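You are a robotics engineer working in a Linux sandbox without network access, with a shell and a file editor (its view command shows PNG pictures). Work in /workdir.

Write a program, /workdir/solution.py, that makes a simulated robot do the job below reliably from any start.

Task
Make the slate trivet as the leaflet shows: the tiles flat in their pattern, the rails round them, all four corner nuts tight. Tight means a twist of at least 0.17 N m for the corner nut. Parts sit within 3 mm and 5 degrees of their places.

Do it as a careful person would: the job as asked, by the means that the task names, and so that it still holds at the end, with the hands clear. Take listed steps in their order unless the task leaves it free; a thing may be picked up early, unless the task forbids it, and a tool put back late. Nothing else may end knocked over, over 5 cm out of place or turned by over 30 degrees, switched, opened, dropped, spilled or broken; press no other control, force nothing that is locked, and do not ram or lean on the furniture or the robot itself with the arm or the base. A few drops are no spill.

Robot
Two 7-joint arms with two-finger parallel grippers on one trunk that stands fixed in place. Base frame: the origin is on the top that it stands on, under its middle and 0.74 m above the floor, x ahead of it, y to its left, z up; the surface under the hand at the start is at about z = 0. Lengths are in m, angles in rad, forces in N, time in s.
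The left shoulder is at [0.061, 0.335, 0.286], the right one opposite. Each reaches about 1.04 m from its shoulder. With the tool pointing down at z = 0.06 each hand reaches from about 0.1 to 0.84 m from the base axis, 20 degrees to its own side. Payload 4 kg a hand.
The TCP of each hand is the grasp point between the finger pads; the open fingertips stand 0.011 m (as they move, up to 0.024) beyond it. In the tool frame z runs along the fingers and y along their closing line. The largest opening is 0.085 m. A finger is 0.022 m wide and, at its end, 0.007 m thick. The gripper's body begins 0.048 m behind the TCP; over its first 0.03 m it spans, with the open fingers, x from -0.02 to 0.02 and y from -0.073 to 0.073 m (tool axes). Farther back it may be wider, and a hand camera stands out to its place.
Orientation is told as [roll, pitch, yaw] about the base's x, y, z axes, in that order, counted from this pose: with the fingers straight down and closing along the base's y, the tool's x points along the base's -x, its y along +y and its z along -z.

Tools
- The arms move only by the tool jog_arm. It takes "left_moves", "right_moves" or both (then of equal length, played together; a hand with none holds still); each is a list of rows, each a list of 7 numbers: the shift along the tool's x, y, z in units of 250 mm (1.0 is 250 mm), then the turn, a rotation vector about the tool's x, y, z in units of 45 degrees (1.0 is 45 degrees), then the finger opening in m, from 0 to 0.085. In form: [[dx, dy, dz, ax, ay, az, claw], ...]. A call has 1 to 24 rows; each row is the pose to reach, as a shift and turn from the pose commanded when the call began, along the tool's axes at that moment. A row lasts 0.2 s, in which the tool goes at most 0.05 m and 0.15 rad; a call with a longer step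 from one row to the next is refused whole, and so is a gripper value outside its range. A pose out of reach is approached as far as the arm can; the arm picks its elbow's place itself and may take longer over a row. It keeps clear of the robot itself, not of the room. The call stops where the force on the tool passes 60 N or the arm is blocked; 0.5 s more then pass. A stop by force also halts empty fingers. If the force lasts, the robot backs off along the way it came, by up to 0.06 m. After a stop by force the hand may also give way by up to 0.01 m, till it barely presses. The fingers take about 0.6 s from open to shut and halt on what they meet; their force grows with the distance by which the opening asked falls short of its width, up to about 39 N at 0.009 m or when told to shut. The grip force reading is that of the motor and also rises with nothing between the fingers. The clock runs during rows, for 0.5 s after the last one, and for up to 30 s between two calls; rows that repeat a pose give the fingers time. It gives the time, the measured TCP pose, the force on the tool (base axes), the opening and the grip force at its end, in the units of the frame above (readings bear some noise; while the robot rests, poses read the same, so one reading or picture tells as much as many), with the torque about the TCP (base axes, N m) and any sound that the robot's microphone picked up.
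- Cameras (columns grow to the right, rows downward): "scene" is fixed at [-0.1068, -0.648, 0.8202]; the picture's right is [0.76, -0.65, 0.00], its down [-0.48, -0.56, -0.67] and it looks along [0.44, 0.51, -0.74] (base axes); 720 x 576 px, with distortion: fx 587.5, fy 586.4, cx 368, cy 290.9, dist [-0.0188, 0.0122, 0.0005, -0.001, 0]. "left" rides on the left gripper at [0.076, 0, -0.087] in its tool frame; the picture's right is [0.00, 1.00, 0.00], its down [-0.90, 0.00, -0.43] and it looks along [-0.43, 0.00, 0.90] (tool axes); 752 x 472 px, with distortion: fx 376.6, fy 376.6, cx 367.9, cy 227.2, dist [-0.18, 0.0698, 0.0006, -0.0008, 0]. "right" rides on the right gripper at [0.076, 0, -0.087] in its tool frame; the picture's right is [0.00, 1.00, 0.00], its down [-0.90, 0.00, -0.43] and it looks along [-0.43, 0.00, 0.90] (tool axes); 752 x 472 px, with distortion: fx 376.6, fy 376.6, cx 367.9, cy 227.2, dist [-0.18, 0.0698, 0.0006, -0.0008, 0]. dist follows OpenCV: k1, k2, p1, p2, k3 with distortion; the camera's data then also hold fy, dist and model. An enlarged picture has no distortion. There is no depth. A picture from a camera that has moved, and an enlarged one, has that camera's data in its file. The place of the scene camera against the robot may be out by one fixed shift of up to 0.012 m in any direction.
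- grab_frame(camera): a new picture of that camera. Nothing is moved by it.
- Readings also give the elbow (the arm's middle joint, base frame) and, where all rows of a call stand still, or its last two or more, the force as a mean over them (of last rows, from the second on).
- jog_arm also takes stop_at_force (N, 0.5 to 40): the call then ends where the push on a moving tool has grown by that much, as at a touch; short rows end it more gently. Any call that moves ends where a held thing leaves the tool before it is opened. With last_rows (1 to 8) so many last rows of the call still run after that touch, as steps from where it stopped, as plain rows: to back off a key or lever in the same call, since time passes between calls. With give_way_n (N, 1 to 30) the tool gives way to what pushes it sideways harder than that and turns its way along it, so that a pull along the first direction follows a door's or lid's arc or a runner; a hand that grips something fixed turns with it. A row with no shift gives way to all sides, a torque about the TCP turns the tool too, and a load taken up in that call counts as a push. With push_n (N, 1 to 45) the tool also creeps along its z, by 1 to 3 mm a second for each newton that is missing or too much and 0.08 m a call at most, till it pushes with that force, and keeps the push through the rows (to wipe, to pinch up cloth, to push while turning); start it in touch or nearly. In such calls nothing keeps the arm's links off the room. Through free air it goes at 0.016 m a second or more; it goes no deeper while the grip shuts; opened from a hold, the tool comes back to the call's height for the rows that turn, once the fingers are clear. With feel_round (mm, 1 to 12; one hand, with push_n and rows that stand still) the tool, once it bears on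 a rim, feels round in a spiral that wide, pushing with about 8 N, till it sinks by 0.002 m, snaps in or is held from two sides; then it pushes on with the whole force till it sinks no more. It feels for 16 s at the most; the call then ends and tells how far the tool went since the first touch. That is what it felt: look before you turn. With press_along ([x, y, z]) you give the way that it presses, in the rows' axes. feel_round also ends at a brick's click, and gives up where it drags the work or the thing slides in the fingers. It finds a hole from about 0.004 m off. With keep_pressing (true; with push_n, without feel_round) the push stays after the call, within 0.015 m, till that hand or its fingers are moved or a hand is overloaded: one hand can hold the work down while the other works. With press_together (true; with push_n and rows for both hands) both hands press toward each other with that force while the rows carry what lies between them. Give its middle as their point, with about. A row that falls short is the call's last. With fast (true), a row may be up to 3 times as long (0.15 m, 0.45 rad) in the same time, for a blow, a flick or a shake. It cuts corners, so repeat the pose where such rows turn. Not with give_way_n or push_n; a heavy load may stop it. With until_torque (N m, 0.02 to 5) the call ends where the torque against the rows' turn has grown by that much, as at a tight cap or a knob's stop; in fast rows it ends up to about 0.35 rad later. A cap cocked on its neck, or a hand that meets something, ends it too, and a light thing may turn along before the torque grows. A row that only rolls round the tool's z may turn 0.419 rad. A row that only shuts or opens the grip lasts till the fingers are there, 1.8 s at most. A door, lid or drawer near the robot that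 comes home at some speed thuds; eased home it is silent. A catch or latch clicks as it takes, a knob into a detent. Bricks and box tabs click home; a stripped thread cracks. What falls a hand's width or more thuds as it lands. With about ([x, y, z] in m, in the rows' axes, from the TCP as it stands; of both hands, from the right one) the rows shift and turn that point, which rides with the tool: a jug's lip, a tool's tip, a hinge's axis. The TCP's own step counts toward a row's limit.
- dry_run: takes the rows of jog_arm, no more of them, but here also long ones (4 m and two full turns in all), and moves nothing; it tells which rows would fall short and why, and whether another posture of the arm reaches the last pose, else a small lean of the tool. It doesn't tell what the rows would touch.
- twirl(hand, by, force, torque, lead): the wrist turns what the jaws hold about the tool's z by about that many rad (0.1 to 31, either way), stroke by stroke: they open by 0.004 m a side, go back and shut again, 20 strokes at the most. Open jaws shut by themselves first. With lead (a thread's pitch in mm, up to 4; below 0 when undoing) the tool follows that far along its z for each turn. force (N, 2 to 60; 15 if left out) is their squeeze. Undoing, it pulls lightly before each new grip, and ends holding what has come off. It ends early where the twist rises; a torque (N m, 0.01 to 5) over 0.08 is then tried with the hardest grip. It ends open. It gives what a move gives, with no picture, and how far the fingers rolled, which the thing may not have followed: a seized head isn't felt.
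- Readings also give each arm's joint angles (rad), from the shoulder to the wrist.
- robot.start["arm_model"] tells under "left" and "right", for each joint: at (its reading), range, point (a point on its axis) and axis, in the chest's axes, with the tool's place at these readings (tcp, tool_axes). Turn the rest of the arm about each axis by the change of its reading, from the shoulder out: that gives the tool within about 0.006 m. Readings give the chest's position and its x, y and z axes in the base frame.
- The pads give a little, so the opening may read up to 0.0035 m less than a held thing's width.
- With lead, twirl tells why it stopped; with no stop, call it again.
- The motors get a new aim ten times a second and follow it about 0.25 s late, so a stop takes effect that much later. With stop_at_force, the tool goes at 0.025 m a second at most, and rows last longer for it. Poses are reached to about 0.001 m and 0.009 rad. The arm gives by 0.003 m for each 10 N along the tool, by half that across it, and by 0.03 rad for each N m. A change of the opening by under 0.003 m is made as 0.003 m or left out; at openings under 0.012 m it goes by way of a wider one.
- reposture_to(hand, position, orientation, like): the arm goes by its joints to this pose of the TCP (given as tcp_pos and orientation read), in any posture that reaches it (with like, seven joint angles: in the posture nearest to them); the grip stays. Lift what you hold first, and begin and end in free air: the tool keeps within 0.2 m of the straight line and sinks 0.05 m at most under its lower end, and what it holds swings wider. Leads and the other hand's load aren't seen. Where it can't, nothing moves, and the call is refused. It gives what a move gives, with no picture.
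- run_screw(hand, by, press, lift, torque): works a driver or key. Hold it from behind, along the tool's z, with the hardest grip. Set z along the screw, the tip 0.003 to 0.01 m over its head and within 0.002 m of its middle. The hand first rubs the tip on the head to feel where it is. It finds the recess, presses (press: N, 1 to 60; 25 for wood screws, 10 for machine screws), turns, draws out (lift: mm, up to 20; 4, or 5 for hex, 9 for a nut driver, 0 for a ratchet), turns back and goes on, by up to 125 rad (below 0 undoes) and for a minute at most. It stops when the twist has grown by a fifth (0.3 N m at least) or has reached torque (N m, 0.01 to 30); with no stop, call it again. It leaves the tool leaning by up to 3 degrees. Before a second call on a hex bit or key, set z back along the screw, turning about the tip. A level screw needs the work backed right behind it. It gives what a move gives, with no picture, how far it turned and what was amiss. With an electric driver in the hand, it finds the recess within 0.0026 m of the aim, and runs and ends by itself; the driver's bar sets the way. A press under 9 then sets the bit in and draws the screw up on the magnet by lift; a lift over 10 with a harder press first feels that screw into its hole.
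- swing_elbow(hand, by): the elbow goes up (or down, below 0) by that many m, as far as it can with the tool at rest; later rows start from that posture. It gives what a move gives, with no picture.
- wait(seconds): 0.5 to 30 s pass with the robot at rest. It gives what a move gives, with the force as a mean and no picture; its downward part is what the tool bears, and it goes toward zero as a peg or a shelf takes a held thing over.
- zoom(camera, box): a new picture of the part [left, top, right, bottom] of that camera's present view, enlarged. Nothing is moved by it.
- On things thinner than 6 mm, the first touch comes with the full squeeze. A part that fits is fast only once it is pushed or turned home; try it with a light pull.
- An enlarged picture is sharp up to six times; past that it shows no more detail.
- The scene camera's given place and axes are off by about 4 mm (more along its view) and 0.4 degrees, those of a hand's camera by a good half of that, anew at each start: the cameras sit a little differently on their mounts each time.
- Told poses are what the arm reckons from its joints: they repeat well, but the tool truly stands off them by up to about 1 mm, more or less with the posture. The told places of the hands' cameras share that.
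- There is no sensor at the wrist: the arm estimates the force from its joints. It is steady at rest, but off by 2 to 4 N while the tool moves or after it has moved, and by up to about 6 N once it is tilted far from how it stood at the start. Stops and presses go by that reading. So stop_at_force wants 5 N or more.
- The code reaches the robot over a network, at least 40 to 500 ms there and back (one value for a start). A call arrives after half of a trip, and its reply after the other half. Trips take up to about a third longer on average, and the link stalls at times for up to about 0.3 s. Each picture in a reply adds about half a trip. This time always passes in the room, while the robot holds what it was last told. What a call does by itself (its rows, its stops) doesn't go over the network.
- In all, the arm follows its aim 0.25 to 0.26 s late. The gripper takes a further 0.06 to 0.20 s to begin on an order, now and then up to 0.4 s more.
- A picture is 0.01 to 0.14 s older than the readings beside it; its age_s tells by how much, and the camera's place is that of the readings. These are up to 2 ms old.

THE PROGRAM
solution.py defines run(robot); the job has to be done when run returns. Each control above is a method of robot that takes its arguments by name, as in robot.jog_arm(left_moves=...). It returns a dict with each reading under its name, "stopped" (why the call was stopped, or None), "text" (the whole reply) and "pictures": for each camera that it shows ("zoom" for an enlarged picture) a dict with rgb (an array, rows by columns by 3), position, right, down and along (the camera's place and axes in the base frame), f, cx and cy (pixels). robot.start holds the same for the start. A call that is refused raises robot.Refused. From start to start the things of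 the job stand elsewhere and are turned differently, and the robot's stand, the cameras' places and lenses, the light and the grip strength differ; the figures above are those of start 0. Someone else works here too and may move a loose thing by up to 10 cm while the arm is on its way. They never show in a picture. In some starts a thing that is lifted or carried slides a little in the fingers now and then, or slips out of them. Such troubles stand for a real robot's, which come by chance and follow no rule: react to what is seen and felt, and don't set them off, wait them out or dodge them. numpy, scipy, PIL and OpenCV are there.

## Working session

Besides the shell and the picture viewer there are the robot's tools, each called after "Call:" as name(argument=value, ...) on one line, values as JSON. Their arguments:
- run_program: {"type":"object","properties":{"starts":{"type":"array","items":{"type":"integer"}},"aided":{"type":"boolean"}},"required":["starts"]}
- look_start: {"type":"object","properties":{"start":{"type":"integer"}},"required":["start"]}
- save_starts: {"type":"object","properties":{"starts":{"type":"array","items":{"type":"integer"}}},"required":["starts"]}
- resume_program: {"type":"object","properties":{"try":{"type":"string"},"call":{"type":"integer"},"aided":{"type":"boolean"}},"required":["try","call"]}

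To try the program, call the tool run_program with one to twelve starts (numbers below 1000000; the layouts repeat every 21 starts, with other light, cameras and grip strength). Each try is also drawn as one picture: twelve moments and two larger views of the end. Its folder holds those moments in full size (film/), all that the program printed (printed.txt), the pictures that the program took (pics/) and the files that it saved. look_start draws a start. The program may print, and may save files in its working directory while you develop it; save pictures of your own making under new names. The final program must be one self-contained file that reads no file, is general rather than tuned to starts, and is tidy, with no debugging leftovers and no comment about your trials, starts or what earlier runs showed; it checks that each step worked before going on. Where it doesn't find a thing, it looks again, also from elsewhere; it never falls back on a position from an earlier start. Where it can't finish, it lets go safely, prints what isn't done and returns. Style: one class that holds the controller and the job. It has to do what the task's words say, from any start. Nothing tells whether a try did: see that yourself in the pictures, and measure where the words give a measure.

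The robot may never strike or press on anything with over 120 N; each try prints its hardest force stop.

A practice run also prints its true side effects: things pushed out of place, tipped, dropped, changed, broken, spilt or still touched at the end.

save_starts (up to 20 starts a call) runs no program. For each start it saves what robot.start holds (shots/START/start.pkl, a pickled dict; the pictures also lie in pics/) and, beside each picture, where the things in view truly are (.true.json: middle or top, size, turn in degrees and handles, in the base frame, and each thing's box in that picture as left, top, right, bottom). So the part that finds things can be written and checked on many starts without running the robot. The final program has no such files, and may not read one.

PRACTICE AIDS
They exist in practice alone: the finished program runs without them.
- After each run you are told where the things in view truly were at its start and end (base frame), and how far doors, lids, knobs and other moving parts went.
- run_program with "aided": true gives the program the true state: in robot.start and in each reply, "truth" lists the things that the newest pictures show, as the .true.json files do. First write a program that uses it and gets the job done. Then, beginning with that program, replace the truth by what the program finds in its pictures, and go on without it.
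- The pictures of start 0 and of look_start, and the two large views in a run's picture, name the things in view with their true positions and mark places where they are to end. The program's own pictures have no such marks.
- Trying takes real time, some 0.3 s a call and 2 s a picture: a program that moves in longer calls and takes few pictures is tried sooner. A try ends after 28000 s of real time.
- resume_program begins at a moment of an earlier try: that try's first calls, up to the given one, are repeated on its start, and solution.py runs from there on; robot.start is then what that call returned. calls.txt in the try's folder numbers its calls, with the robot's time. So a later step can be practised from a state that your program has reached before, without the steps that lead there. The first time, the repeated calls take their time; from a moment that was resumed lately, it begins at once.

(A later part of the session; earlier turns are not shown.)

```bash
cd /workdir && sed -n 1,450p src/e_job.py
```

```text
# ---------------------------------------------------------------- the controller and the job

LOOK_HEIGHT, SURVEY_HEIGHT, PRESS_DEPTH = 0.07, 0.28, 0.0016
TABLE = prism(rectangle(-3, 3, -3, 3), -1, 0)


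class TrivetMaker:
    """Finds the kit on the table and puts it together in the leaflet's order.

    Whatever goes wrong on the way raises RuntimeError; the job then takes stock and goes on from what it sees.
    """

    def __init__(self, robot):
        self.robot, self.readings = robot, dict(robot.start)
        self.arms = [make_arm(hand, robot.start) for hand in HANDS]
        self.stand = stand_balls([arm.shoulder for arm in self.arms])
        self.steps = leaflet_steps()
        self.seats = [seat for step in self.steps for seat in step]
        self.board = self.leaflet = self.wall = self.active = self.lost = None
        self.board_in_doubt = False
        self.loose, self.table_points = [], [arm.shoulder[:2] for arm in self.arms]
        self.dice = np.random.default_rng(0)

    def say(self, text):
        print(f"{self.readings['clock']:7.1f} s  {text}")

    # ------------------------------------------------------------ controls

    def call(self, control, **arguments):
        reply = getattr(self.robot, control)(**arguments)
        self.readings.update(reply)
        return reply

    def read(self, arm, name):
        return np.array(self.readings[f"{arm.hand}_{name}"], float)

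    def tool(self, arm):
        turn = Rotation.from_euler("xyz", self.read(arm, "orientation")).as_matrix()
        return stacked(turn, self.read(arm, "tcp_pos")) @ TOOL_DOWN

    def station(self, arm):
        station, wrist = stations_of(arm, self.tool(arm)), arm.sign * self.read(arm, "joint angles")[6]
        station[ROLL] = wrist + wrap(station[ROLL] - wrist)
        return station

    def other(self, arm):
        return self.arms[arm is self.arms[0]]

    def jog(self, arm, rows, **options):
        """Play rows of shifts, turns and openings; tells whether the hand stopped at a touch."""
        moves = np.round(np.array(rows) / [*ROW_UNITS, 1], 6).tolist()
        stopped = self.call("jog_arm", **{f"{arm.hand}_moves": moves}, **options)["stopped"]
        self.feel_load(arm)
        if stopped and not options:
            arm.mishaps.append(self.station(arm))
            raise RuntimeError(f"the {arm.hand} hand was stopped: {stopped}")
        return bool(stopped)

    def feel_load(self, arm):
        if arm.load and self.read(arm, "opening") < KINDS[arm.load.name].width - 0.006:
            self.lost = Item(name=arm.load.name, frame=self.tool(arm) @ inverse(arm.load.grip))
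            arm.load = None
            raise RuntimeError(f"the {self.lost.name} slipped out of the {arm.hand} hand")

    def play(self, arm, path, **options):
        """Go through tool poses. Rows count from the measured pose, so a short move takes up the arm's error."""
        for first in range(0, len(path), MOST_ROWS):
            back, poses = inverse(self.tool(arm)), path[first:first + MOST_ROWS]
            if self.jog(arm, [[*unscrew(back @ frame), arm.claw] for frame in poses], **options):
                return True
            if np.abs(shortfall(self.tool(arm), poses[-1]) / np.repeat([0.012, 0.04], 3)).max() > 1:
                arm.mishaps.append(stations_of(arm, poses[-1]))
                raise RuntimeError(f"the {arm.hand} hand fell short of its aim")
        return False

    def line(self, start, goal, step=ROW_SHIFT):
        change = unscrew(inverse(start) @ goal)
        count = 1 + int(max(np.linalg.norm(change[:3]) / step, np.linalg.norm(change[3:]) / ROW_TURN))
        return [start @ screw(change * k / count) for k in range(1, count + 1)]

    def move(self, arm, goal):
        self.play(arm, self.line(self.tool(arm), goal))

    def lower(self, arm, goal, force=8):
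        """Go down slowly; tells whether something was touched on the way."""
        return self.play(arm, self.line(self.tool(arm), goal, 0.005), stop_at_force=force)

    def settle(self, arm, goal, within=0.0004, turned=0.006):
        """Go to a pose near by, and correct till the readings agree with it."""
        for _ in range(4):
            self.move(arm, goal)
            missing = shortfall(self.tool(arm), goal)
            if np.hypot(*missing[:2]) < within and abs(missing[5]) < turned:
                break

    def set_claw(self, arm, opening):
        arm.claw = min(WIDE_OPEN, float(opening))
        self.jog(arm, [[0, 0, 0, 0, 0, 0, arm.claw]])

    # ------------------------------------------------------------ getting about

    def cover(self, arm):
        """Balls that cover the hand and what it holds, in tool axes."""
        hand = hand_balls(min(WIDE_OPEN, max(arm.claw, self.read(arm, "opening"))))
        return np.vstack([hand, load_balls(arm.load.name, arm.load.grip)]) if arm.load else hand

    def balls(self, arm):
        return arm_balls(arm, self.read(arm, "joint angles"), self.cover(arm))

    def clearance(self, balls, others=None):
        """How far each set of balls stays from the leaflet, the wall, the stand and other balls."""
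        room = [outside(placed(solid, frame), balls[..., :3]) - balls[..., 3]
                for solid, frame in ((LEAFLET, self.leaflet), (WALL, self.wall))]
        room += [ball_gaps(balls, self.stand) - 0.008]
        room += [] if others is None else [ball_gaps(balls, others) - 0.02]
        return np.min(room, 0).min(-1)

    def effort(self, arm, tools, opening):
        """How awkward each of a stack of tool poses is for an arm; infinite where it can't take the pose."""
        flat = tools.reshape(-1, 4, 4)
        stations, costs = stations_of(arm, flat), np.full(len(flat), np.inf)
        near = (np.abs(stations[:, REACH] - 0.45) < 0.28) & (np.abs(stations[:, ROLL]) < 3.0)
        if near.any():
            stations = stations[near]
            angles = postures(arm, stations)
            balls = arm_balls(arm, angles, hand_balls(min(opening, WIDE_OPEN)))
            room, bulk = self.clearance(balls), balls[:, balls[0, :, 3] > 0.015]
            studs = np.c_[carry(self.board, [stud.corners[8:].mean(0) for stud in STUDS]), np.zeros(4)]
            good = reaches(arm, angles, flat[near], 0.025) & (room > 0.005)
            good &= (lowest(bulk) > 0.018) & (ball_gaps(bulk, studs).min(-1) > 0.003)
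            excess = np.c_[0.04 - room, np.hypot(*stations[:, OUTWARD:].T), np.abs(stations[:, ROLL]) - 2.2,
                           0.8 - angles[:, 3], angles[:, 3] - 2.3, 0.2 - angles[:, 5]]
            cost = excess.clip(0) @ (200, 10, 4, 6, 12, 4)
            for mishap in arm.mishaps:
                cost += 8 * (way_length(mishap, stations) < 0.4)
            costs[near] = np.where(good, cost, np.inf)
        return costs.reshape(tools.shape[:-2])

    def approach_cost(self, arm, tools):
        return way_length(self.station(arm), stations_of(arm, tools)) + 5 * (arm is not self.active)

    def route(self, arm, end, others=None):
        """Tool poses that lead to a station clear of everything, and the balls that they sweep; None if there are none."""
        local, start, angles = self.cover(arm), self.station(arm), self.read(arm, "joint angles")
        lifted = np.array([start, end])
        for station, tool in zip(lifted, tools_at(arm, lifted)):
            station[HEIGHT] += max(0, TRAVEL_HEIGHT - (carry(tool, local[:, :3])[:, 2] - local[:, 3]).min())
        for attempt in range(120):
            mix = np.sort(self.dice.uniform(-0.3, 1.3, (2, 6)), 0).clip(0, 1) if attempt > 3 else np.outer((0.2, 0.8), np.ones(6))
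            vias = lifted[0] + mix * (lifted[1] - lifted[0])
            vias[:, HEIGHT] += (0, 0.04, 0.1, 0.2)[attempt % 4]
            vias += self.dice.normal(size=(2, 6)) * (0.3, 0.1, 0, 0.6, 0.15, 0.15) * min(1, max(0, attempt - 3) / 30)
            corners = [start, lifted[0], *(vias if attempt else []), lifted[1], end]
            legs = [leg(arm, a, b) for a, b in zip(corners, corners[1:])]
            path = tools_at(arm, np.vstack([start, *legs]))
            joints = follow(arm, angles, path)
            balls = arm_balls(arm, joints, local)
            room, aloft = self.clearance(balls, others), balls[len(legs[0]):len(path) - len(legs[-1])]
            if (reaches(arm, joints, path, -0.01)[1:].all() and lowest(aloft).min() > TRAVEL_HEIGHT - 0.006
                    and room[-1] > 0 and room.min() > min(0.025, room[0], room[-1]) - 0.003):
                return Item(path=path[1:], balls=balls)
        return None

    def travel(self, arm, goal, opening=None):
        """Take a hand to a tool pose anywhere, with the other arm out of its way."""
        self.active, arm.claw = arm, arm.claw if opening is None else min(WIDE_OPEN, opening)
        if not arm.load:
            self.straighten(arm)
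        route = self.route(arm, stations_of(arm, goal))
        if route is None:
            arm.mishaps.append(stations_of(arm, goal))
            raise RuntimeError(f"the {arm.hand} hand has no clear way")
        self.make_way(self.other(arm), route.balls.reshape(-1, 4))
        self.play(arm, route.path)

    def make_way(self, arm, swept):
        """Park an idle arm clear of the balls that the other will sweep."""
        if ball_gaps(self.balls(arm), swept).min() > 0.05:
            return
        self.straighten(arm)
        here = self.station(arm)
        parks = np.array([(bearing, reach, height, np.clip(here[ROLL], -2, 2), 0, 0) for bearing in np.arange(-1.5, 1.6, 0.25)
                          for reach in (0.28, 0.4) for height in (0.15, 0.27, 0.38)])
        balls = arm_balls(arm, postures(arm, parks), self.cover(arm))
        room, over_board = ball_gaps(balls, swept).min(-1), ball_gaps(balls, np.c_[self.board[None, :3, 3], 0.2]).min(-1)
        cost = self.effort(arm, tools_at(arm, parks), WIDE_OPEN) + way_length(here, parks)
        cost += 60 * (0.2 - room).clip(0) + 20 * (0.2 - over_board).clip(0) + np.where(room > 0.025, 0, np.inf)
        for index in np.argsort(cost)[:min(4, np.isfinite(cost).sum())]:
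            if room[index] < ball_gaps(self.balls(arm), swept).min() + 0.01:
                return
            route = self.route(arm, parks[index], self.balls(self.other(arm)))
            if route:
                self.play(arm, route.path)
                return
        raise RuntimeError(f"the {arm.hand} arm can't get out of the way")

    def straighten(self, arm, allowed=0.55):
        """Bring an empty arm back to its elbow-up posture if it has strayed from that."""
        if np.abs(postures(arm, self.station(arm)[None])[0] - self.read(arm, "joint angles")).max() < allowed:
            return
        if self.station(arm)[HEIGHT] < 0.13:
            self.move(arm, raised(self.tool(arm), 0.14 - self.station(arm)[HEIGHT]))
        here, angles = self.station(arm), self.read(arm, "joint angles")
        ends = here + self.dice.normal(size=(150, 6)) * (0.3, 0.08, 0.05, 0.3, 0, 0)
        ends = ends.clip((-1.5, 0.3, 0.16, -2.6, 0, 0), (1.5, 0.62, 0.38, 2.6, 0, 0))
        goals = postures(arm, ends)
        balls = arm_balls(arm, np.linspace(angles, goals, 20), self.cover(arm))
        room = self.clearance(balls, self.balls(self.other(arm)))
        good = (room.min(0) > np.minimum(0.02, room[0] - 0.003)) & (lowest(balls).min(0) > TRAVEL_HEIGHT)
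        cost = np.abs(goals - angles).max(1) + 30 * (0.06 - room.min(0)).clip(0) + np.where(good, 0, np.inf)
        cost += self.effort(arm, tools_at(arm, ends), WIDE_OPEN) / 5
        if np.isfinite(cost.min()):
            tool = tools_at(arm, ends[cost.argmin()])
            self.call("reposture_to", hand=arm.hand, position=tool[:3, 3].tolist(), like=goals[cost.argmin()].tolist(),
                      orientation=Rotation.from_matrix((tool @ TOOL_DOWN)[:3, :3]).as_euler("xyz").tolist())

    # ------------------------------------------------------------ looking

    def view_of(self, picture, arm=None):
        """A picture of an arm's camera, or of the scene camera, with what the robot itself hides marked."""
        view = make_view(picture)
        view.told, view.trust = view.frame, 1.0 if arm else 0.15
        block_balls(view, np.vstack([self.balls(other) for other in self.arms if other is not arm]))
        if arm:
            view.frame = view.told @ arm.mount
            block_fingers(view, self.tool(arm), min(WIDE_OPEN, self.read(arm, "opening")))
        view.tint = table_tint(view)
        if arm:
            arm.tint = view.tint if arm.tint is None else arm.tint
            view.tint[1:] = arm.tint[1:]
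        return view

    def look(self, arm):
        return self.view_of(self.call("grab_frame", camera=arm.hand)["pictures"][arm.hand], arm)

    def laid_parts(self):
        return [seat for seat in self.seats if seat.laid is not None]

    def assembly(self):
        """The board with all that has been laid on it, as one model."""
        model = joined([(BOARD, np.eye(4))] + [(KINDS[seat.name].shape, seat.laid) for seat in self.laid_parts()])
        model.solids += STUDS
        return model

    def clutter(self, but=None):
        """The solids of everything on the table but one part."""
        return ([body(part.name, part.frame) for part in self.loose if part is not but]
                + [body(seat.name, self.board @ seat.laid) for seat in self.laid_parts() if seat is not but]
                + [placed(solid, self.board) for solid in [BOARD.body, *STUDS]])

    def on_board(self, part):
        return outside(prism(BOARD.outline, -1, 1), carry(inverse(self.board), part.frame[:3, 3])) < 0

    def wanted(self, name):
        """How many parts of a kind must be lying about."""
        return (sum(seat.name == name and seat.laid is None for seat in self.seats)
                - sum(arm.load.name == name for arm in self.arms if arm.load))

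    def known(self, name):
        return [part for part in self.loose if part.name == name]

    def forget(self, *parts):
        self.loose = [other for other in self.loose if not any(other is part for part in parts)]

    def locate_board(self, view, blockers=(), guesses=None):
        """Measure the board anew; what lies on it goes along."""
        model, snug, results = self.assembly(), (0.0015, 0.0015, 0.001, 0.003, 0.003, 0.008), []
        blockers = [*blockers, placed(LEAFLET, self.leaflet)]
        for guess in guesses or [levelled(self.board, BOARD_HEIGHT)]:
            results.append(fit(view, model, guess, snug, blockers))
            if results[-1].share < 0.6:
                rough = fit(view, model, guess, (0.008, 0.008, 0, 0, 0, 0.05), blockers)
                results.append(fit(view, model, rough.frame, snug, blockers))
        best = max(results, key=lambda result: result.share * (result.seen > 30))
        self.board_in_doubt = best.share < 0.55 or best.seen <= 30
        if self.board_in_doubt:
            raise RuntimeError("the board isn't where it was")
        for part in filter(self.on_board, self.loose):
            part.frame = best.frame @ inverse(self.board) @ part.frame
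        self.board = best.frame

    def spot(self, view, part, guesses=()):
        """Measure a part where it is thought to lie; tells whether it is there."""
        sort, blockers, results = KINDS[part.name], self.clutter(part), []
        lever = np.abs(sort.shape.outline).max() if sort.period else np.inf
        for reach, guess in itertools.product((0.0015, 0.005), [part.frame, *guesses]):
            result = fit(view, sort.shape, guess, (reach, reach, 0.0003, 0, 0, 0.6 * reach / lever), blockers)
            results.append((result.share * (result.whole > 0.3) * (hue_fit(view, part.name, result.frame) > 0.4), result.frame))
            if results[-1][0] > 0.85:
                break
        share, frame = max(results, key=lambda result: result[0])
        if share > 0.62:
            part.frame, part.distance = frame, np.linalg.norm(frame[:3, 3] - view.frame[:3, 3])
        return share > 0.62

    def notice(self, view, middle, radius):
        """Note the parts that a picture shows lying on the table round a point."""
        view = Item(**{**vars(view), "blocked": view.blocked.copy()})
        block_balls(view, self.stand)
        block_out(view, placed(LEAFLET, self.leaflet).corners, 2)
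        block_out(view, carry(self.board, prism(BOARD.outline, -0.012, 0).corners))
        found = find_parts(view, [name for name in KINDS if self.wanted(name)], middle, radius)
        found = [part for part in found if outside(placed(WALL, self.wall), part.frame[:3, 3]) > 0 and not self.on_board(part)]
        for part in found:
            part.distance = np.linalg.norm(part.frame[:3, 3] - view.frame[:3, 3])
            self.table_points.append(part.frame[:2, 3])
            same = next((old for old in self.known(part.name) if apart(old, part) < 0.015), None)
            if same is None:
                self.forget(*[old for old in self.loose if overlap(old, part)])
                unseen = [old for old in self.known(part.name) if all(apart(old, new) > 0.015 for new in found)]
                if unseen and len(self.known(part.name)) >= self.wanted(part.name):
                    self.forget(min(unseen, key=lambda old: apart(old, part)))
                self.loose.append(part)
            elif part.distance < same.distance or apart(same, part) > 0.003:
                same.frame, same.distance = nearest_turn(part.name, part.frame, same.frame), part.distance

    def lookouts(self, cells, height):
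        """Poses from which a hand can survey the table, each with the cells that it would see."""
        stations = np.array([(bearing, reach, height, roll, 0, 0) for bearing in np.arange(-1.6, 1.7, 0.32)
                             for reach in (0.3, 0.43, 0.56, 0.68) for roll in (-2.3, -1.2, 0, 1.2, 2.3)])
        out = []
        for arm in self.arms:
            tools, view = tools_at(arm, stations), arm.blank
            for tool, cost in zip(tools, self.effort(arm, tools, WIDE_OPEN)):
                if np.isfinite(cost) and np.linalg.norm(tool[:2, 3] - self.board[:2, 3]) < 0.6:
                    seen = self.shows(Item(**{**vars(view), "frame": tool @ view.frame}), cells)
                    out.append(Item(arm=arm, tool=tool, cost=cost, seen=seen))
        return out

    def shows(self, view, cells):
        eye = view.frame[:3, 3]
        return (in_sight(view, project(view, cells), 25) & (unit(eye - cells)[:, 2] > 0.6)
                & ~hides(placed(LEAFLET, self.leaflet), cells, eye))

    def survey(self, names, around, spread, most_views, height=SURVEY_HEIGHT):
        """Look over the table, most of all round a point, till all parts of these kinds are known."""
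        cells = level_grid(0.75, 0.03) + self.board[:3, 3] * (1, 1, 0)
        cells = cells[(outside(placed(WALL, self.wall), cells) > 0.01) & (cells[:, 0] > -0.06)]
        weights = np.exp(-(np.linalg.norm(cells[:, :2] - around, axis=1) / spread) ** 4) + 0.003
        lookouts = self.lookouts(cells, height)
        for _ in range(min(most_views, len(lookouts))):
            if all(len(self.known(name)) >= self.wanted(name) for name in names):
                return
            gains = [weights @ out.seen / (10 + out.cost + self.approach_cost(out.arm, out.tool)) for out in lookouts]
            best = lookouts.pop(int(np.argmax(gains * self.dice.uniform(0.9, 1, len(gains)))))
            self.travel(best.arm, best.tool, WIDE_OPEN)
            view = self.look(best.arm)
            self.notice(view, view.frame[:2, 3] + 0.12 * view.frame[:2, 2], 1.7 * height)
            block_balls(view, self.stand)
            weights[self.shows(view, cells)] *= 0.25

    # ------------------------------------------------------------ getting to know the place

    def find_room(self):
        """Find the board, the leaflet and the wall."""
        pictures = self.robot.start["pictures"]
        views = [self.view_of(pictures[arm.hand], arm) for arm in self.arms]
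        for arm, view in zip(self.arms, views):
            arm.blank = Item(frame=inverse(self.tool(arm)) @ view.frame, blocked=0 * view.blocked, focal=view.focal,
                             centre=view.centre, dist=view.dist)
            block_fingers(arm.blank, np.eye(4), WIDE_OPEN)
        views.append(self.view_of(pictures["scene"]))
        for attempt in range(4):
            for view in views:
                block_balls(view, self.stand)
            self.board = find_board(views)
            self.leaflet = None if self.board is None else find_leaflet(views, self.board)
            if self.leaflet is not None:
                break
            if attempt == 3:
                raise RuntimeError("the board and its leaflet can't be found")
            for arm in self.arms:
                self.move(arm, raised(self.tool(arm), 0.02) @ pose(yaw=0.7 * np.sign(self.station(arm)[ROLL])))
                views.append(self.look(arm))
        for view in views:
            block_out(view, placed(LEAFLET, self.leaflet).corners, 4)
        self.wall = find_wall(views, self.leaflet)
        if self.wall is None:
            self.wall = self.leaflet @ pose(y=STAND_DEPTH)
        self.table_points += list(carry(self.board, BOARD.body.corners)[:, :2])

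    def calibrate(self, arm):
        """Find how a hand's camera truly sits, from the lines on the board seen from several sides."""
        tools = np.array([[pose(*self.board[:2, 3], z, yaw) @ pose(x=0.15 * z) @ TOOL_DOWN for z in (0.1, 0.17)]
                          for yaw in np.arange(0, TURN, TURN / 24)])
        costs, rolls = self.effort(arm, tools, WIDE_OPEN).max(1), stations_of(arm, tools[:, 0])[:, ROLL]
        order = [k for k in np.argsort(-rolls * np.sign(self.station(arm)[ROLL])) if costs[k] < costs.min() + 3]
        if not order:
            raise RuntimeError(f"the {arm.hand} hand can't get over the board")
        seen = []
        for count, k in enumerate(np.linspace(0, len(order) - 1, 4).round().astype(int)):
            self.travel(arm, tools[order[k], 1 - count % 2], WIDE_OPEN)
            view = self.look(arm)
            result = fit(view, BOARD, levelled(self.board, BOARD_HEIGHT), (0.005, 0.005, 0.003, 0.01, 0.01, 0.02))
            self.board_in_doubt = result.share < 0.5
            if self.board_in_doubt:
                raise RuntimeError("the board isn't where it was")
            result.good &= result.edges[:, 13] == LINE
            seen.append((view, result))
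        spread, start = np.r_[np.repeat([0.003, 0.006], 3), 0.01, 0.01, 0.05], levelled(self.board, BOARD_HEIGHT)

        def misfit(change):
            for view, _ in seen:
                view.frame = view.told @ screw(change[:6])
            board = start @ pose(change[6], change[7], 0, change[8])
            return np.concatenate([misses(view, result, board) for view, result in seen] + [change / spread])

        solution = least_squares(misfit, np.zeros(9), x_scale=spread, loss="soft_l1")
        if np.percentile(np.abs(misfit(solution.x)), 90) > 1.0:
            raise RuntimeError(f"the views of the {arm.hand} camera disagree")
        arm.mount, self.board = screw(solution.x[:6]), start @ pose(*solution.x[6:8], 0, solution.x[8])
        for view, _ in seen:
            self.notice(view, self.board[:2, 3], 0.3)
        return [view for view, _ in seen]

    def find_board_again(self):
        """Look for the board round where it was, from well above."""
        arm = next((arm for arm in self.arms if arm.load), None)
        tools = np.array([pose(*self.board[:2, 3], 0.24, yaw) @ pose(x=0.04) @ TOOL_DOWN for yaw in np.arange(0, TURN, 0.4)])
        arm, tool = self.easiest([arm] if arm else self.arms, tools[None], WIDE_OPEN, 3)
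        self.travel(arm, tools[tool], None if arm.load else WIDE_OPEN)
        view = self.look(arm)
        plan = chart(view, BOARD_HEIGHT, self.board[:2, 3], 0.32, 0.004)
        evidence = np.where(plan.seen, 1 - likeness("table", plan.tones), 0.5)
        guesses = [raised(guess, BOARD_HEIGHT) for guess in best_places(plan, evidence, BOARD, np.pi, 0.014, 0.25)[:3]]
        guesses = [nearest_turn("long rail", guess, self.board) for guess in guesses] + [levelled(self.board, BOARD_HEIGHT)]
        self.locate_board(view, self.load_solids(arm), guesses)

    # ------------------------------------------------------------ planning

    def easiest(self, arms, tools, opening, whim=0.0):
        """The arm, and the index along the stack's second axis, for which all tool poses along its first are easiest."""
        costs = np.array([self.effort(arm, tools, opening).max(0) + self.approach_cost(arm, tools[0]) for arm in arms])
        if not np.isfinite(costs.min()):
            raise RuntimeError("no hand can get there")
        k, index = np.unravel_index((costs + whim * self.dice.random(costs.shape)).argmin(), costs.shape)
        return arms[k], index

    def handling(self, arm, name, frames, ways):
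        """The effort of holding a part at each of these poses in each way and turn, and the tool's poses."""
        tools = np.array(frames)[:, None, None] @ ways
        return self.effort(arm, np.stack([tools, raised(tools, LOOK_HEIGHT)]), KINDS[name].width + 0.016).max(0), tools

    def finger_room(self, part, grip):
        """How far each finger can stand off a part on the way down to it; 0 if they don't fit."""
        others, tool, width = self.clutter(part) + [TABLE], part.frame @ grip, KINDS[part.name].width
        return next((room for room in (0.008, 0.005, 0.003) if gaps(
            finger_solids(tool, width + 2 * room) + finger_solids(tool, width), others)[0] > 0.0018), 0)

    def landing(self, seat, grip):
```

```bash
cd /workdir && sed -n 451,900p src/e_job.py
```

```text
        """Where, in board axes, to set a part down for a seat; None if there is no room.

        A tile lands where the fingers have room, and from where it can be slid to its seat.
        """
        if not seat.name.endswith("tile"):
            return seat.frame
        others = [placed(solid, inverse(self.board)) for solid in self.clutter()]
        tile = body(seat.name, raised(seat.frame, 0.002))
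        solids, best = [tile] + finger_solids(seat.frame @ grip, KINDS[seat.name].width + 0.007), np.zeros(3)
        for reach, step in ((0.052, 0.002), (0.002, 0.0002)):
            shifts = best + level_grid(reach, step)
            shifts = shifts[outside(prism(BOARD.outline, -1, 1), seat.frame[:3, 3] + shifts) < -0.018]
            room = gaps(solids, others, shifts)
            shifts, room = shifts[room > -0.0008], room[room > -0.0008]
            free = free_ways(tile, others, shifts) if len(shifts) else []
            if not np.any(free):
                return None
            choice = np.argmax(np.minimum(room, 0.0025) - 0.015 * np.linalg.norm(shifts, axis=1) - ~free)
            best = shifts[choice]
        return pose(*best) @ seat.frame if room[choice] > 0.0003 else None

    def spots(self, name, seats):
        """Free places on the table, each with the effort of taking a part from there to a seat."""
        points = self.dice.uniform((0.1, -0.7, 0), (0.8, 0.7, 0), (500, 3))
        points = points[Delaunay(self.table_points).find_simplex(points[:, :2]) >= 0]
        others = self.clutter() + [placed(LEAFLET, self.leaflet), placed(WALL, self.wall)]
        frames = []
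        for yaw in self.dice.uniform(0, TURN, 8):
            free = points[gaps([body(name, pose(yaw=yaw))], others, points) > 0.03]
            frames += [pose(*point, yaw) for point in self.dice.permutation(free)[:10]]
        frames = [frame for frame in frames if self.clearance(load_balls(name, inverse(frame))) > 0.03]
        if not frames:
            raise RuntimeError("there is no free place on the table")
        ways, onward = ways_to_hold(name, KINDS[name].tilt), np.inf
        for arm in self.arms:
            taking = self.handling(arm, name, frames, ways)[0].min(2)
            giving = self.handling(arm, name, [self.board @ seat.frame for seat in seats], ways)[0].min((0, 2))
            onward = np.minimum(onward, (taking + giving).min(1))
        return frames, onward

    def plan_pick(self, parts, seats, by_way_of_table=False):
        """The arm, part and grip with which a part gets most easily to a seat, or to a free place; None if none does."""
        name, options = parts[0].name, []
        ways = ways_to_hold(name, 0.8 if by_way_of_table else KINDS[name].tilt)
        targets, onward = self.spots(name, seats) if by_way_of_table else ([self.board @ seat.frame for seat in seats], [0])
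        for arm in self.arms:
            taking, starts = self.handling(arm, name, [part.frame for part in parts], ways)
            if np.isfinite(taking).any():
                giving, ends = self.handling(arm, name, targets, ways)
                between = way_length(stations_of(arm, starts)[:, None, :, :, None], stations_of(arm, ends)[:, :, None])
                costs = ((taking + self.approach_cost(arm, starts))[:, None, :, :, None] + between
                         + (giving + np.reshape(onward, (-1, 1, 1)))[:, :, None])
                options += [(costs[index], arm, index) for index in zip(*np.nonzero(np.isfinite(costs)))]
        rooms, landings, plans = {}, {}, []
        for cost, arm, (part, target, way, first, second) in sorted(options, key=lambda option: option[0]):
            if plans and cost > min(plan.cost for plan in plans):
                break
            if (part, way, first) not in rooms:
                rooms[part, way, first] = self.finger_room(parts[part], ways[way, first])
            if rooms[part, way, first] and (target, way, second) not in landings:
                landings[target, way, second] = by_way_of_table or self.landing(seats[target], ways[way, second]) is not None
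            if rooms[part, way, first] and landings[target, way, second]:
                plans.append(Item(cost=cost + 800 * (0.008 - rooms[part, way, first]), arm=arm, part=parts[part],
                                  grip=ways[way, first], relay=by_way_of_table))
        return min(plans, key=lambda plan: plan.cost, default=None)

    def better_place(self, part):
        """The shift that makes a part easier to take: away from what crowds it, and into easy reach."""
        shifts, others, name = level_grid(0.12, 0.008), self.clutter(part), part.name
        places, size = part.frame[:3, 3] + shifts, np.abs(KINDS[name].shape.outline).max()
        usable = free_ways(body(name, raised(part.frame, 0.002)), others, shifts)
        if self.on_board(part):
            usable &= outside(prism(BOARD.outline, -1, 1), carry(inverse(self.board), places)) < -0.018
        else:
            hull = Delaunay([*self.table_points, *(places[len(places) // 2, :2] + circle(0, 0, 0.03, 6))])
            usable &= hull.find_simplex(places[:, :2]) >= 0
        crowding = np.mean([(0.008 - gaps(finger_solids(part.frame @ grip, KINDS[name].width), others, shifts)).clip(0)
                            for grip in ways_to_hold(name, 0).reshape(-1, 4, 4)], 0)
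        remote = np.min([(np.abs(np.linalg.norm((places - arm.shoulder)[:, :2], axis=1) - 0.48) - 0.16).clip(0)
                         for arm in self.arms], 0)
        hemmed = (0.05 - self.clearance(np.c_[places, np.full(len(places), size)][:, None])).clip(0)
        cost = 10 * crowding + remote + hemmed + 0.1 * np.linalg.norm(shifts, axis=1) + np.where(usable, 0, np.inf)
        cost[len(cost) // 2] = np.inf
        if not np.isfinite(cost.min()):
            raise RuntimeError(f"the {name} can be neither taken nor slid")
        return shifts[cost.argmin()]

    def plan_touch(self, part, shift):
        """The arm, its pose for dragging a part by the top, and its pose for looking at the part, both in part axes."""
        sort, options = KINDS[part.name], []
        for x, y in sort.touches:
            point = carry(part.frame, (x, y, sort.shape.top))
            stances = [(heading(self.tool(arm)) + np.pi + turn, 0.0) for arm in self.arms for turn in np.arange(0, TURN, TURN / 8)]
            stances += [(np.arctan2(*(arm.shoulder - point)[1::-1]) + turn, tilt) for arm in self.arms
                        for turn in (0, -0.4, 0.4) for tilt in (-0.7, -0.4, 0.5, 0.85, 1.0, 1.15)]
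            for yaw, tilt in stances:
                tips = tilted(tilt) @ pose(FINGER_HALF * np.sign(tilt), 0, -tip_length(DRAG_OPENING))
                options.append([pose(*point, yaw) @ tips, pose(*point, yaw) @ pose(0.035, 0, 0.04) @ tips])
        options = np.array(options).swapaxes(0, 1)
        arm, index = self.easiest(self.arms, np.concatenate([options, pose(*shift) @ options]), DRAG_OPENING)
        return arm, *(inverse(part.frame) @ options[:, index])

    # ------------------------------------------------------------ handling parts

    def find_near(self, arm, part, guesses=()):
        """Look at a loose part from close by, and at what lies round it; tells whether it is where it was."""
        view, before = self.look(arm), part.frame
        if self.on_board(part):
            self.locate_board(view, [body(part.name, part.frame)])
        else:
            self.notice(view, before[:2, 3], 0.12)
        if not any(part is other for other in self.loose):
            return False
        if not self.spot(view, part, guesses):
            self.forget(part)
            self.lost = part
            raise RuntimeError(f"the {part.name} isn't where it was")
        return np.abs(shortfall(part.frame, before) / np.repeat([0.012, 0.15], 3)).max() < 1

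    def pick(self, plan):
        arm, part, width = plan.arm, plan.part, KINDS[plan.part.name].width
        self.travel(arm, raised(part.frame @ plan.grip, LOOK_HEIGHT), width + 0.03)
        room = self.find_near(arm, part) and self.finger_room(part, plan.grip)
        if not room:
            return
        goal, arm.claw = part.frame @ plan.grip, min(WIDE_OPEN, width + 2 * room)
        self.settle(arm, raised(goal, 0.022), room / 5, 0.02)
        if self.lower(arm, goal) and self.tool(arm)[2, 3] > goal[2, 3] + 0.003:
            raise RuntimeError(f"the fingers met something on the way down to the {part.name}")
        grip = inverse(part.frame) @ self.tool(arm)
        self.set_claw(arm, 0)
        if not -0.004 < self.read(arm, "opening") - width < 0.0025:
            self.set_claw(arm, width + 2 * room)
            raise RuntimeError(f"the fingers did not close on the {part.name} as they should")
        grip = plan.grip @ pose(*(inverse(plan.grip) @ grip)[:3, 3] * (1, 0, 1))
        arm.load = Item(name=part.name, grip=grip, relay=plan.relay, tries=0)
        self.forget(part)

    def load_solids(self, arm):
        return [body(arm.load.name, self.tool(arm) @ inverse(arm.load.grip))] if arm.load else []

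    def check_load(self, arm, view):
        """Measure how a held part sits in the fingers: it may have slid."""
        load, tool = arm.load, self.tool(arm)
        model, spin = joined([(KINDS[load.name].shape, inverse(load.grip))]), float(KINDS[load.name].period > 0)
        snug = (0.0015, 0.0005, 0.001, 0.002, 0.006, 0.003 * spin)
        best = fit(view, model, tool, snug)
        for reach in (0.003, 0.006, 0.012):
            if best.share < 0.88:
                rough = fit(view, model, tool, (reach, 0.0007, 0.7 * reach, 0.004, 15 * reach, 0.01 * spin))
                result = fit(view, model, rough.frame, snug)
                best = result if result.share > best.share + 0.08 else best
        if best.share < 0.6:
            raise RuntimeError(f"it can't be seen how the {load.name} sits in the fingers")
        load.grip = load.grip @ inverse(best.frame) @ tool

    def release(self, arm, frame):
        """Let go of a part, lift the hand and look where the part has come to lie."""
        part = Item(name=arm.load.name, frame=frame, distance=np.inf, drags=0)
        arm.load = None
        self.loose.append(part)
        self.set_claw(arm, self.read(arm, "opening") + 0.007)
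        self.move(arm, raised(self.tool(arm), LOOK_HEIGHT))
        self.find_near(arm, part)

    def deliver(self, arm, seats):
        """Take a held part to a seat if that can be done, or else to a free place on the table."""
        load, sort = arm.load, KINDS[arm.load.name]
        load.tries += 1
        ways = np.array([[pose(yaw=turn) @ load.grip for turn in np.arange(0, TURN - 0.01, sort.period or TURN / 10)]])
        if not load.relay and load.tries <= 4:
            costs, tools = self.handling(arm, load.name, [self.board @ seat.frame for seat in seats], ways)
            costs = (costs + self.approach_cost(arm, tools))[:, 0]
            for index in np.argsort(costs, axis=None)[:np.isfinite(costs).sum()]:
                seat, turn = np.unravel_index(index, costs.shape)
                target = self.landing(seats[seat], ways[0, turn])
                if target is not None:
                    load.grip = ways[0, turn]
                    return self.lay(arm, seats[seat], target)
        frames, onward = self.spots(load.name, seats)
        costs, tools = self.handling(arm, load.name, frames, ways)
        costs = (costs + self.approach_cost(arm, tools))[:, 0] + np.minimum(onward, 100)[:, None]
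        if not np.isfinite(costs.min()):
            raise RuntimeError(f"there is no place to put the {load.name} down")
        spot, turn = np.unravel_index(costs.argmin(), costs.shape)
        load.grip = ways[0, turn]
        return self.put_down(arm, frames[spot])

    def put_down(self, arm, frame):
        goal = frame @ arm.load.grip
        self.travel(arm, raised(goal, LOOK_HEIGHT))
        self.notice(self.look(arm), frame[:2, 3], 0.15)
        if gaps([body(arm.load.name, frame)], self.clutter())[0] < 0.02:
            raise RuntimeError("the place on the table isn't free")
        self.move(arm, raised(goal, 0.03))
        self.lower(arm, raised(goal, -0.001), 7)
        self.release(arm, frame)

    def lay(self, arm, seat, target):
        """Set a held part down on the board."""
        load, sort, tile = arm.load, KINDS[seat.name], seat.name.endswith("tile")
        self.travel(arm, raised(self.board @ target, TRAVEL_HEIGHT + 0.002 - BOARD_HEIGHT - target[2, 3]) @ load.grip)
        view = self.look(arm)
        self.check_load(arm, view)
        self.locate_board(view, self.load_solids(arm))
        target = self.landing(seat, load.grip)
        if target is None:
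            raise RuntimeError(f"there is no room to set the {seat.name} down")
        dither = self.dice.normal(size=3) * (0.0005, 0.0005, 0.003) * (load.tries > 1)
        goal = self.board @ target @ pose(dither[0], dither[1], 0, dither[2]) @ load.grip
        clear = (RAIL_HEIGHT if tile else STUD_HEIGHT) + 0.005 - target[2, 3]
        self.settle(arm, raised(goal, clear), 0.0004, 0.006 if tile else 0.0025 if sort.period else 0.1)
        self.lower(arm, raised(goal, sort.release - 0.002 * (seat.name == "nut")), 8 if sort.period else 6)
        short = self.tool(arm)[2, 3] - goal[2, 3] - sort.release
        if short > 0.003:
            self.move(arm, raised(goal, clear))
            raise RuntimeError(f"the {seat.name} stopped {1000 * short:.0f} mm above its place")
        self.release(arm, raised(self.board @ target, sort.release * (seat.name == "nut")))

    def drag(self, part, shift, look_first=False):
        """Slide a part by pressing the fingertips on its top."""
        arm, touch, lookout = self.plan_touch(part, shift)
        if look_first:
            self.travel(arm, part.frame @ lookout, DRAG_OPENING)
            if not self.find_near(arm, part):
                return
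        part.drags = getattr(part, "drags", 0) + 1
        touch = part.frame @ touch
        self.travel(arm, raised(touch, 0.008), DRAG_OPENING)
        if not self.lower(arm, raised(touch, -0.005), 6) or abs(self.tool(arm)[2, 3] - touch[2, 3]) > 0.004:
            self.move(arm, raised(touch, 0.04))
            self.find_near(arm, part)
            raise RuntimeError(f"the top of the {part.name} isn't felt where it should be")
        start = raised(self.tool(arm), -PRESS_DEPTH)
        goal = pose(*shift) @ start
        self.play(arm, [start] + self.line(start, goal, 0.008))
        for _ in range(2):
            missing = shortfall(self.tool(arm), goal)[:2]
            if np.hypot(*missing) > 0.0003:
                self.move(arm, pose(*missing) @ self.tool(arm))
        before, part.frame = part.frame, pose(*shift) @ part.frame
        above = raised(self.tool(arm), 0.025)
        self.play(arm, [above] + self.line(above, part.frame @ lookout))
        self.find_near(arm, part, [pose(*share * shift) @ before for share in (0.75, 0.5, 0.25, 0)])

    def slide_to_seat(self, part, seat):
        """Count a part as laid if it is on its seat, or slide it there; tells whether either could be done."""
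        local = nearest_turn(part.name, inverse(self.board) @ part.frame, seat.frame)
        missing, tile = shortfall(local, seat.frame), part.name.endswith("tile")
        height = -missing[2] - THREAD_LENGTH / 2 * (part.name == "nut")
        if abs(height) > (0.005 if part.name == "nut" else 0.002) or np.abs(missing[3:]).max() > 0.05:
            return False
        if np.hypot(*missing[:2]) < (0.002 if not tile or getattr(part, "drags", 0) >= 3 else 0.0007):
            seat.laid, seat.done = pose(*local[:2, 3], seat.frame[2, 3], heading(local)), part.name != "nut"
            self.forget(part)
            self.say(f"{part.name} laid, {1000 * np.hypot(*missing[:2]):.1f} mm and {np.degrees(abs(missing[5])):.1f} degrees off")
            return True
        shift = (self.board[:3, :3] @ missing[:3]) * (1, 1, 0)
        course = body(part.name, raised(self.board @ seat.frame, 0.002))
        if (tile and getattr(part, "drags", 0) < 6 and np.hypot(*missing[:2]) < 0.07
                and (np.hypot(*missing[:2]) < 0.004 or free_ways(course, self.clutter(part), -0.85 * shift[None])[0])):
            self.drag(part, shift)
            return True
        return False

    def stroke_range(self, seat):
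        """The arm, and the rolls between which it can turn a nut without coming near anything."""
        options, middle = [], (self.board @ seat.frame)[:3, 3] + (0, 0, 0.005 + tip_length(KINDS["nut"].width))
        for arm in self.arms:
            stations = np.tile(stations_of(arm, pose(*middle) @ TOOL_DOWN), (27, 1))
            stations[:, ROLL] = np.linspace(-2.6, 2.6, 27)
            tools = tools_at(arm, stations)
            costs = self.effort(arm, np.stack([tools, raised(tools, 0.04)]), 0.036).max(0)
            for low, high in itertools.combinations(range(27), 2):
                if 4 <= high - low <= 20:
                    cost = costs[low:high + 1].max() + 150 / (high - low) + 5 * (arm is not self.active)
                    options.append((cost, arm, stations[high], 0.2 * (high - low)))
        cost, arm, station, span = min(options, key=lambda option: option[0])
        if not np.isfinite(cost):
            raise RuntimeError("no hand can turn this nut")
        return arm, tools_at(arm, station), span

    def nut_height(self, arm, seat):
        """Look at a nut on its stud: where the stud is, and how far the nut stands above the rail."""
        view = self.look(arm)
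        self.locate_board(view, [body("nut", raised(self.board @ seat.frame, rise)) for rise in (0, THREAD_LENGTH)])
        results = [fit(view, NUT, raised(self.board @ seat.frame, rise), (0.0003, 0.0003, 0.002, 0, 0, 0)) for rise in (0, 0.003, 0.006)]
        best = max(results, key=lambda result: result.share)
        if best.share < 0.5:
            seat.laid, self.lost = None, Item(name="nut", frame=self.board @ seat.frame)
            raise RuntimeError("the nut isn't on its stud")
        return best.frame[:3, 3], (inverse(self.board @ seat.frame) @ best.frame)[2, 3]

    def tighten(self, seat):
        """Run a nut down its stud stroke by stroke, then tighten it by torque."""
        arm, start, span = self.stroke_range(seat)
        opening, count = KINDS["nut"].width + 0.011, int(np.ceil(span / ROW_ROLL))
        self.travel(arm, raised(start, 0.04), opening)
        self.make_way(self.other(arm), np.c_[start[None, :3, 3] + (0, 0, 0.11), 0.13])
        middle, height = self.nut_height(arm, seat)
        start[:2, 3] = middle[:2]
        self.settle(arm, raised(start, 0.02), 0.001, 0.1)
        if self.lower(arm, start):
            raise RuntimeError("the fingers met something on the way down to the nut")
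        self.settle(arm, start, 0.0003, 0.1)
        rolls = np.linspace(0, span, count + 1)[1:]
        for stroke in range(int((max(height, 0) / THREAD_PITCH * TURN + 4) / span) + 1):
            rows = [(0, 0, opening), (-0.001, 0, opening)] + [(-0.001, -roll, opening) for roll in rolls] if stroke else []
            rise, back = (-0.001, -span) if stroke else (0, 0)
            rows += [(rise, back, 0)] + [(rise + 0.001, back + roll, 0) for roll in (0, *rolls)]
            self.jog(arm, [[0, 0, z, 0, 0, roll, claw] for z, roll, claw in rows])
            if not 0.02 < self.read(arm, "opening") < 0.028:
                arm.claw = opening
                raise RuntimeError("the fingers lost the nut")
        self.jog(arm, [[0, 0, 0, 0, 0, -roll, opening] for roll in (0, *rolls / 2)])
        stopped = self.call("twirl", hand=arm.hand, by=min(3.0, span), torque=0.22, force=40, lead=1000 * THREAD_PITCH)["stopped"]
        self.set_claw(arm, opening)
        self.move(arm, raised(self.tool(arm), 0.04))
        height = self.nut_height(arm, seat)[1]
        seat.done = bool(stopped) and height < 0.0015
        if not seat.done:
            raise RuntimeError(f"the nut isn't tight yet ({1000 * height:.1f} mm above the rail)")
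        self.say("nut tight")

    # ------------------------------------------------------------ the job

    def advance(self, seats):
        """Do the next thing toward filling these seats."""
        name = seats[0].name
        if self.board_in_doubt:
            return self.find_board_again()
        for arm in self.arms:
            if arm.load:
                return self.deliver(arm, [seat for seat in seats if seat.laid is None])
        if self.lost:
            lost, self.lost = self.lost, None
            return self.survey([lost.name], lost.frame[:2, 3], 0.15, 4, 0.2)
        for seat in seats:
            if seat.laid is not None:
                return self.tighten(seat)
        if not self.known(name):
            self.survey([name], self.board[:2, 3], 0.55, 10)
            if not self.known(name):
                raise RuntimeError(f"no {name} can be found")
        parts = list(filter(self.on_board, self.known(name))) or self.known(name)
        for part, seat in itertools.product(filter(self.on_board, parts), seats):
            if self.slide_to_seat(part, seat):
                return None
        plan = self.plan_pick(parts, seats) or self.plan_pick(parts, seats, True)
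        if plan:
            return self.pick(plan)
        part = parts[self.dice.integers(len(parts))]
        return self.drag(part, self.better_place(part), look_first=True)

    def take_stock(self):
        """After a mishap: lift the hands clear, and open those that hold nothing."""
        self.call("wait", seconds=0.5)
        for arm in self.arms:
            if not arm.load and self.read(arm, "grip_force") > 5:
                self.set_claw(arm, self.read(arm, "opening") + 0.008)
            rise = TRAVEL_HEIGHT - lowest(self.balls(arm))
            if rise > 0.005:
                self.move(arm, raised(self.tool(arm), rise))
            if not arm.load:
                self.straighten(arm, 0.35)

    def persist(self, action, finished, most_mishaps=8):
        """Repeat an action till it has got somewhere, taking stock after each mishap."""
        mishaps, shaken = 0, False
        for _ in range(40):
            if finished():
                return
            try:
                if shaken:
                    shaken = False
                    self.take_stock()
                action()
            except (RuntimeError, self.robot.Refused) as mishap:
                self.say(mishap)
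                mishaps, shaken = mishaps + 1, True
                if mishaps > most_mishaps:
                    break
        raise RuntimeError("too much has gone wrong with this step")

    def prepare(self):
        """Calibrate the cameras, make sure of the leaflet's place and find the parts."""
        views = {}

        def next_camera():
            if self.board_in_doubt:
                self.find_board_again()
            arm = next(arm for arm in self.arms if arm.hand not in views)
            views[arm.hand] = self.calibrate(arm)

        self.persist(next_camera, lambda: len(views) == len(self.arms))
        leaflet, support = fit_together(sum(views.values(), []), PAGE, self.leaflet, (0.005, 0.002, 0.004, 0.008, 0.02, 0.01),
                                        PAGE_MOUNTING)
        self.leaflet = leaflet if support > 40 else self.leaflet
        surveys = []
        self.persist(lambda: surveys.append(self.survey(KINDS, self.board[:2, 3], 0.55, 8)), lambda: surveys)

    def finish(self):
        """Leave the hands empty and clear of the work."""
        self.take_stock()
        for arm in self.arms:
            if arm.load:
                self.deliver(arm, self.steps[0])
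            if lowest(self.balls(arm)) < 0.12:
                self.move(arm, raised(self.tool(arm), 0.07))

    def work(self):
        try:
            self.find_room()
            self.prepare()
            while not all(seat.done for seat in self.seats):
                seats = next(seats for seats in ([seat for seat in step if not seat.done] for step in self.steps) if seats)
                self.persist(lambda: self.advance(seats), lambda: any(seat.done for seat in seats))
        except (RuntimeError, self.robot.Refused) as reason:
            self.say(f"giving up: {reason}")
        try:
            self.finish()
        except (RuntimeError, self.robot.Refused) as reason:
            self.say(f"the hands could not be cleared: {reason}")
        undone = [seat.name for seat in self.seats if not seat.done]
        self.say(f"not done: {', '.join(undone)}" if undone else "the trivet is finished")


def run(robot):
    TrivetMaker(robot).work()
```

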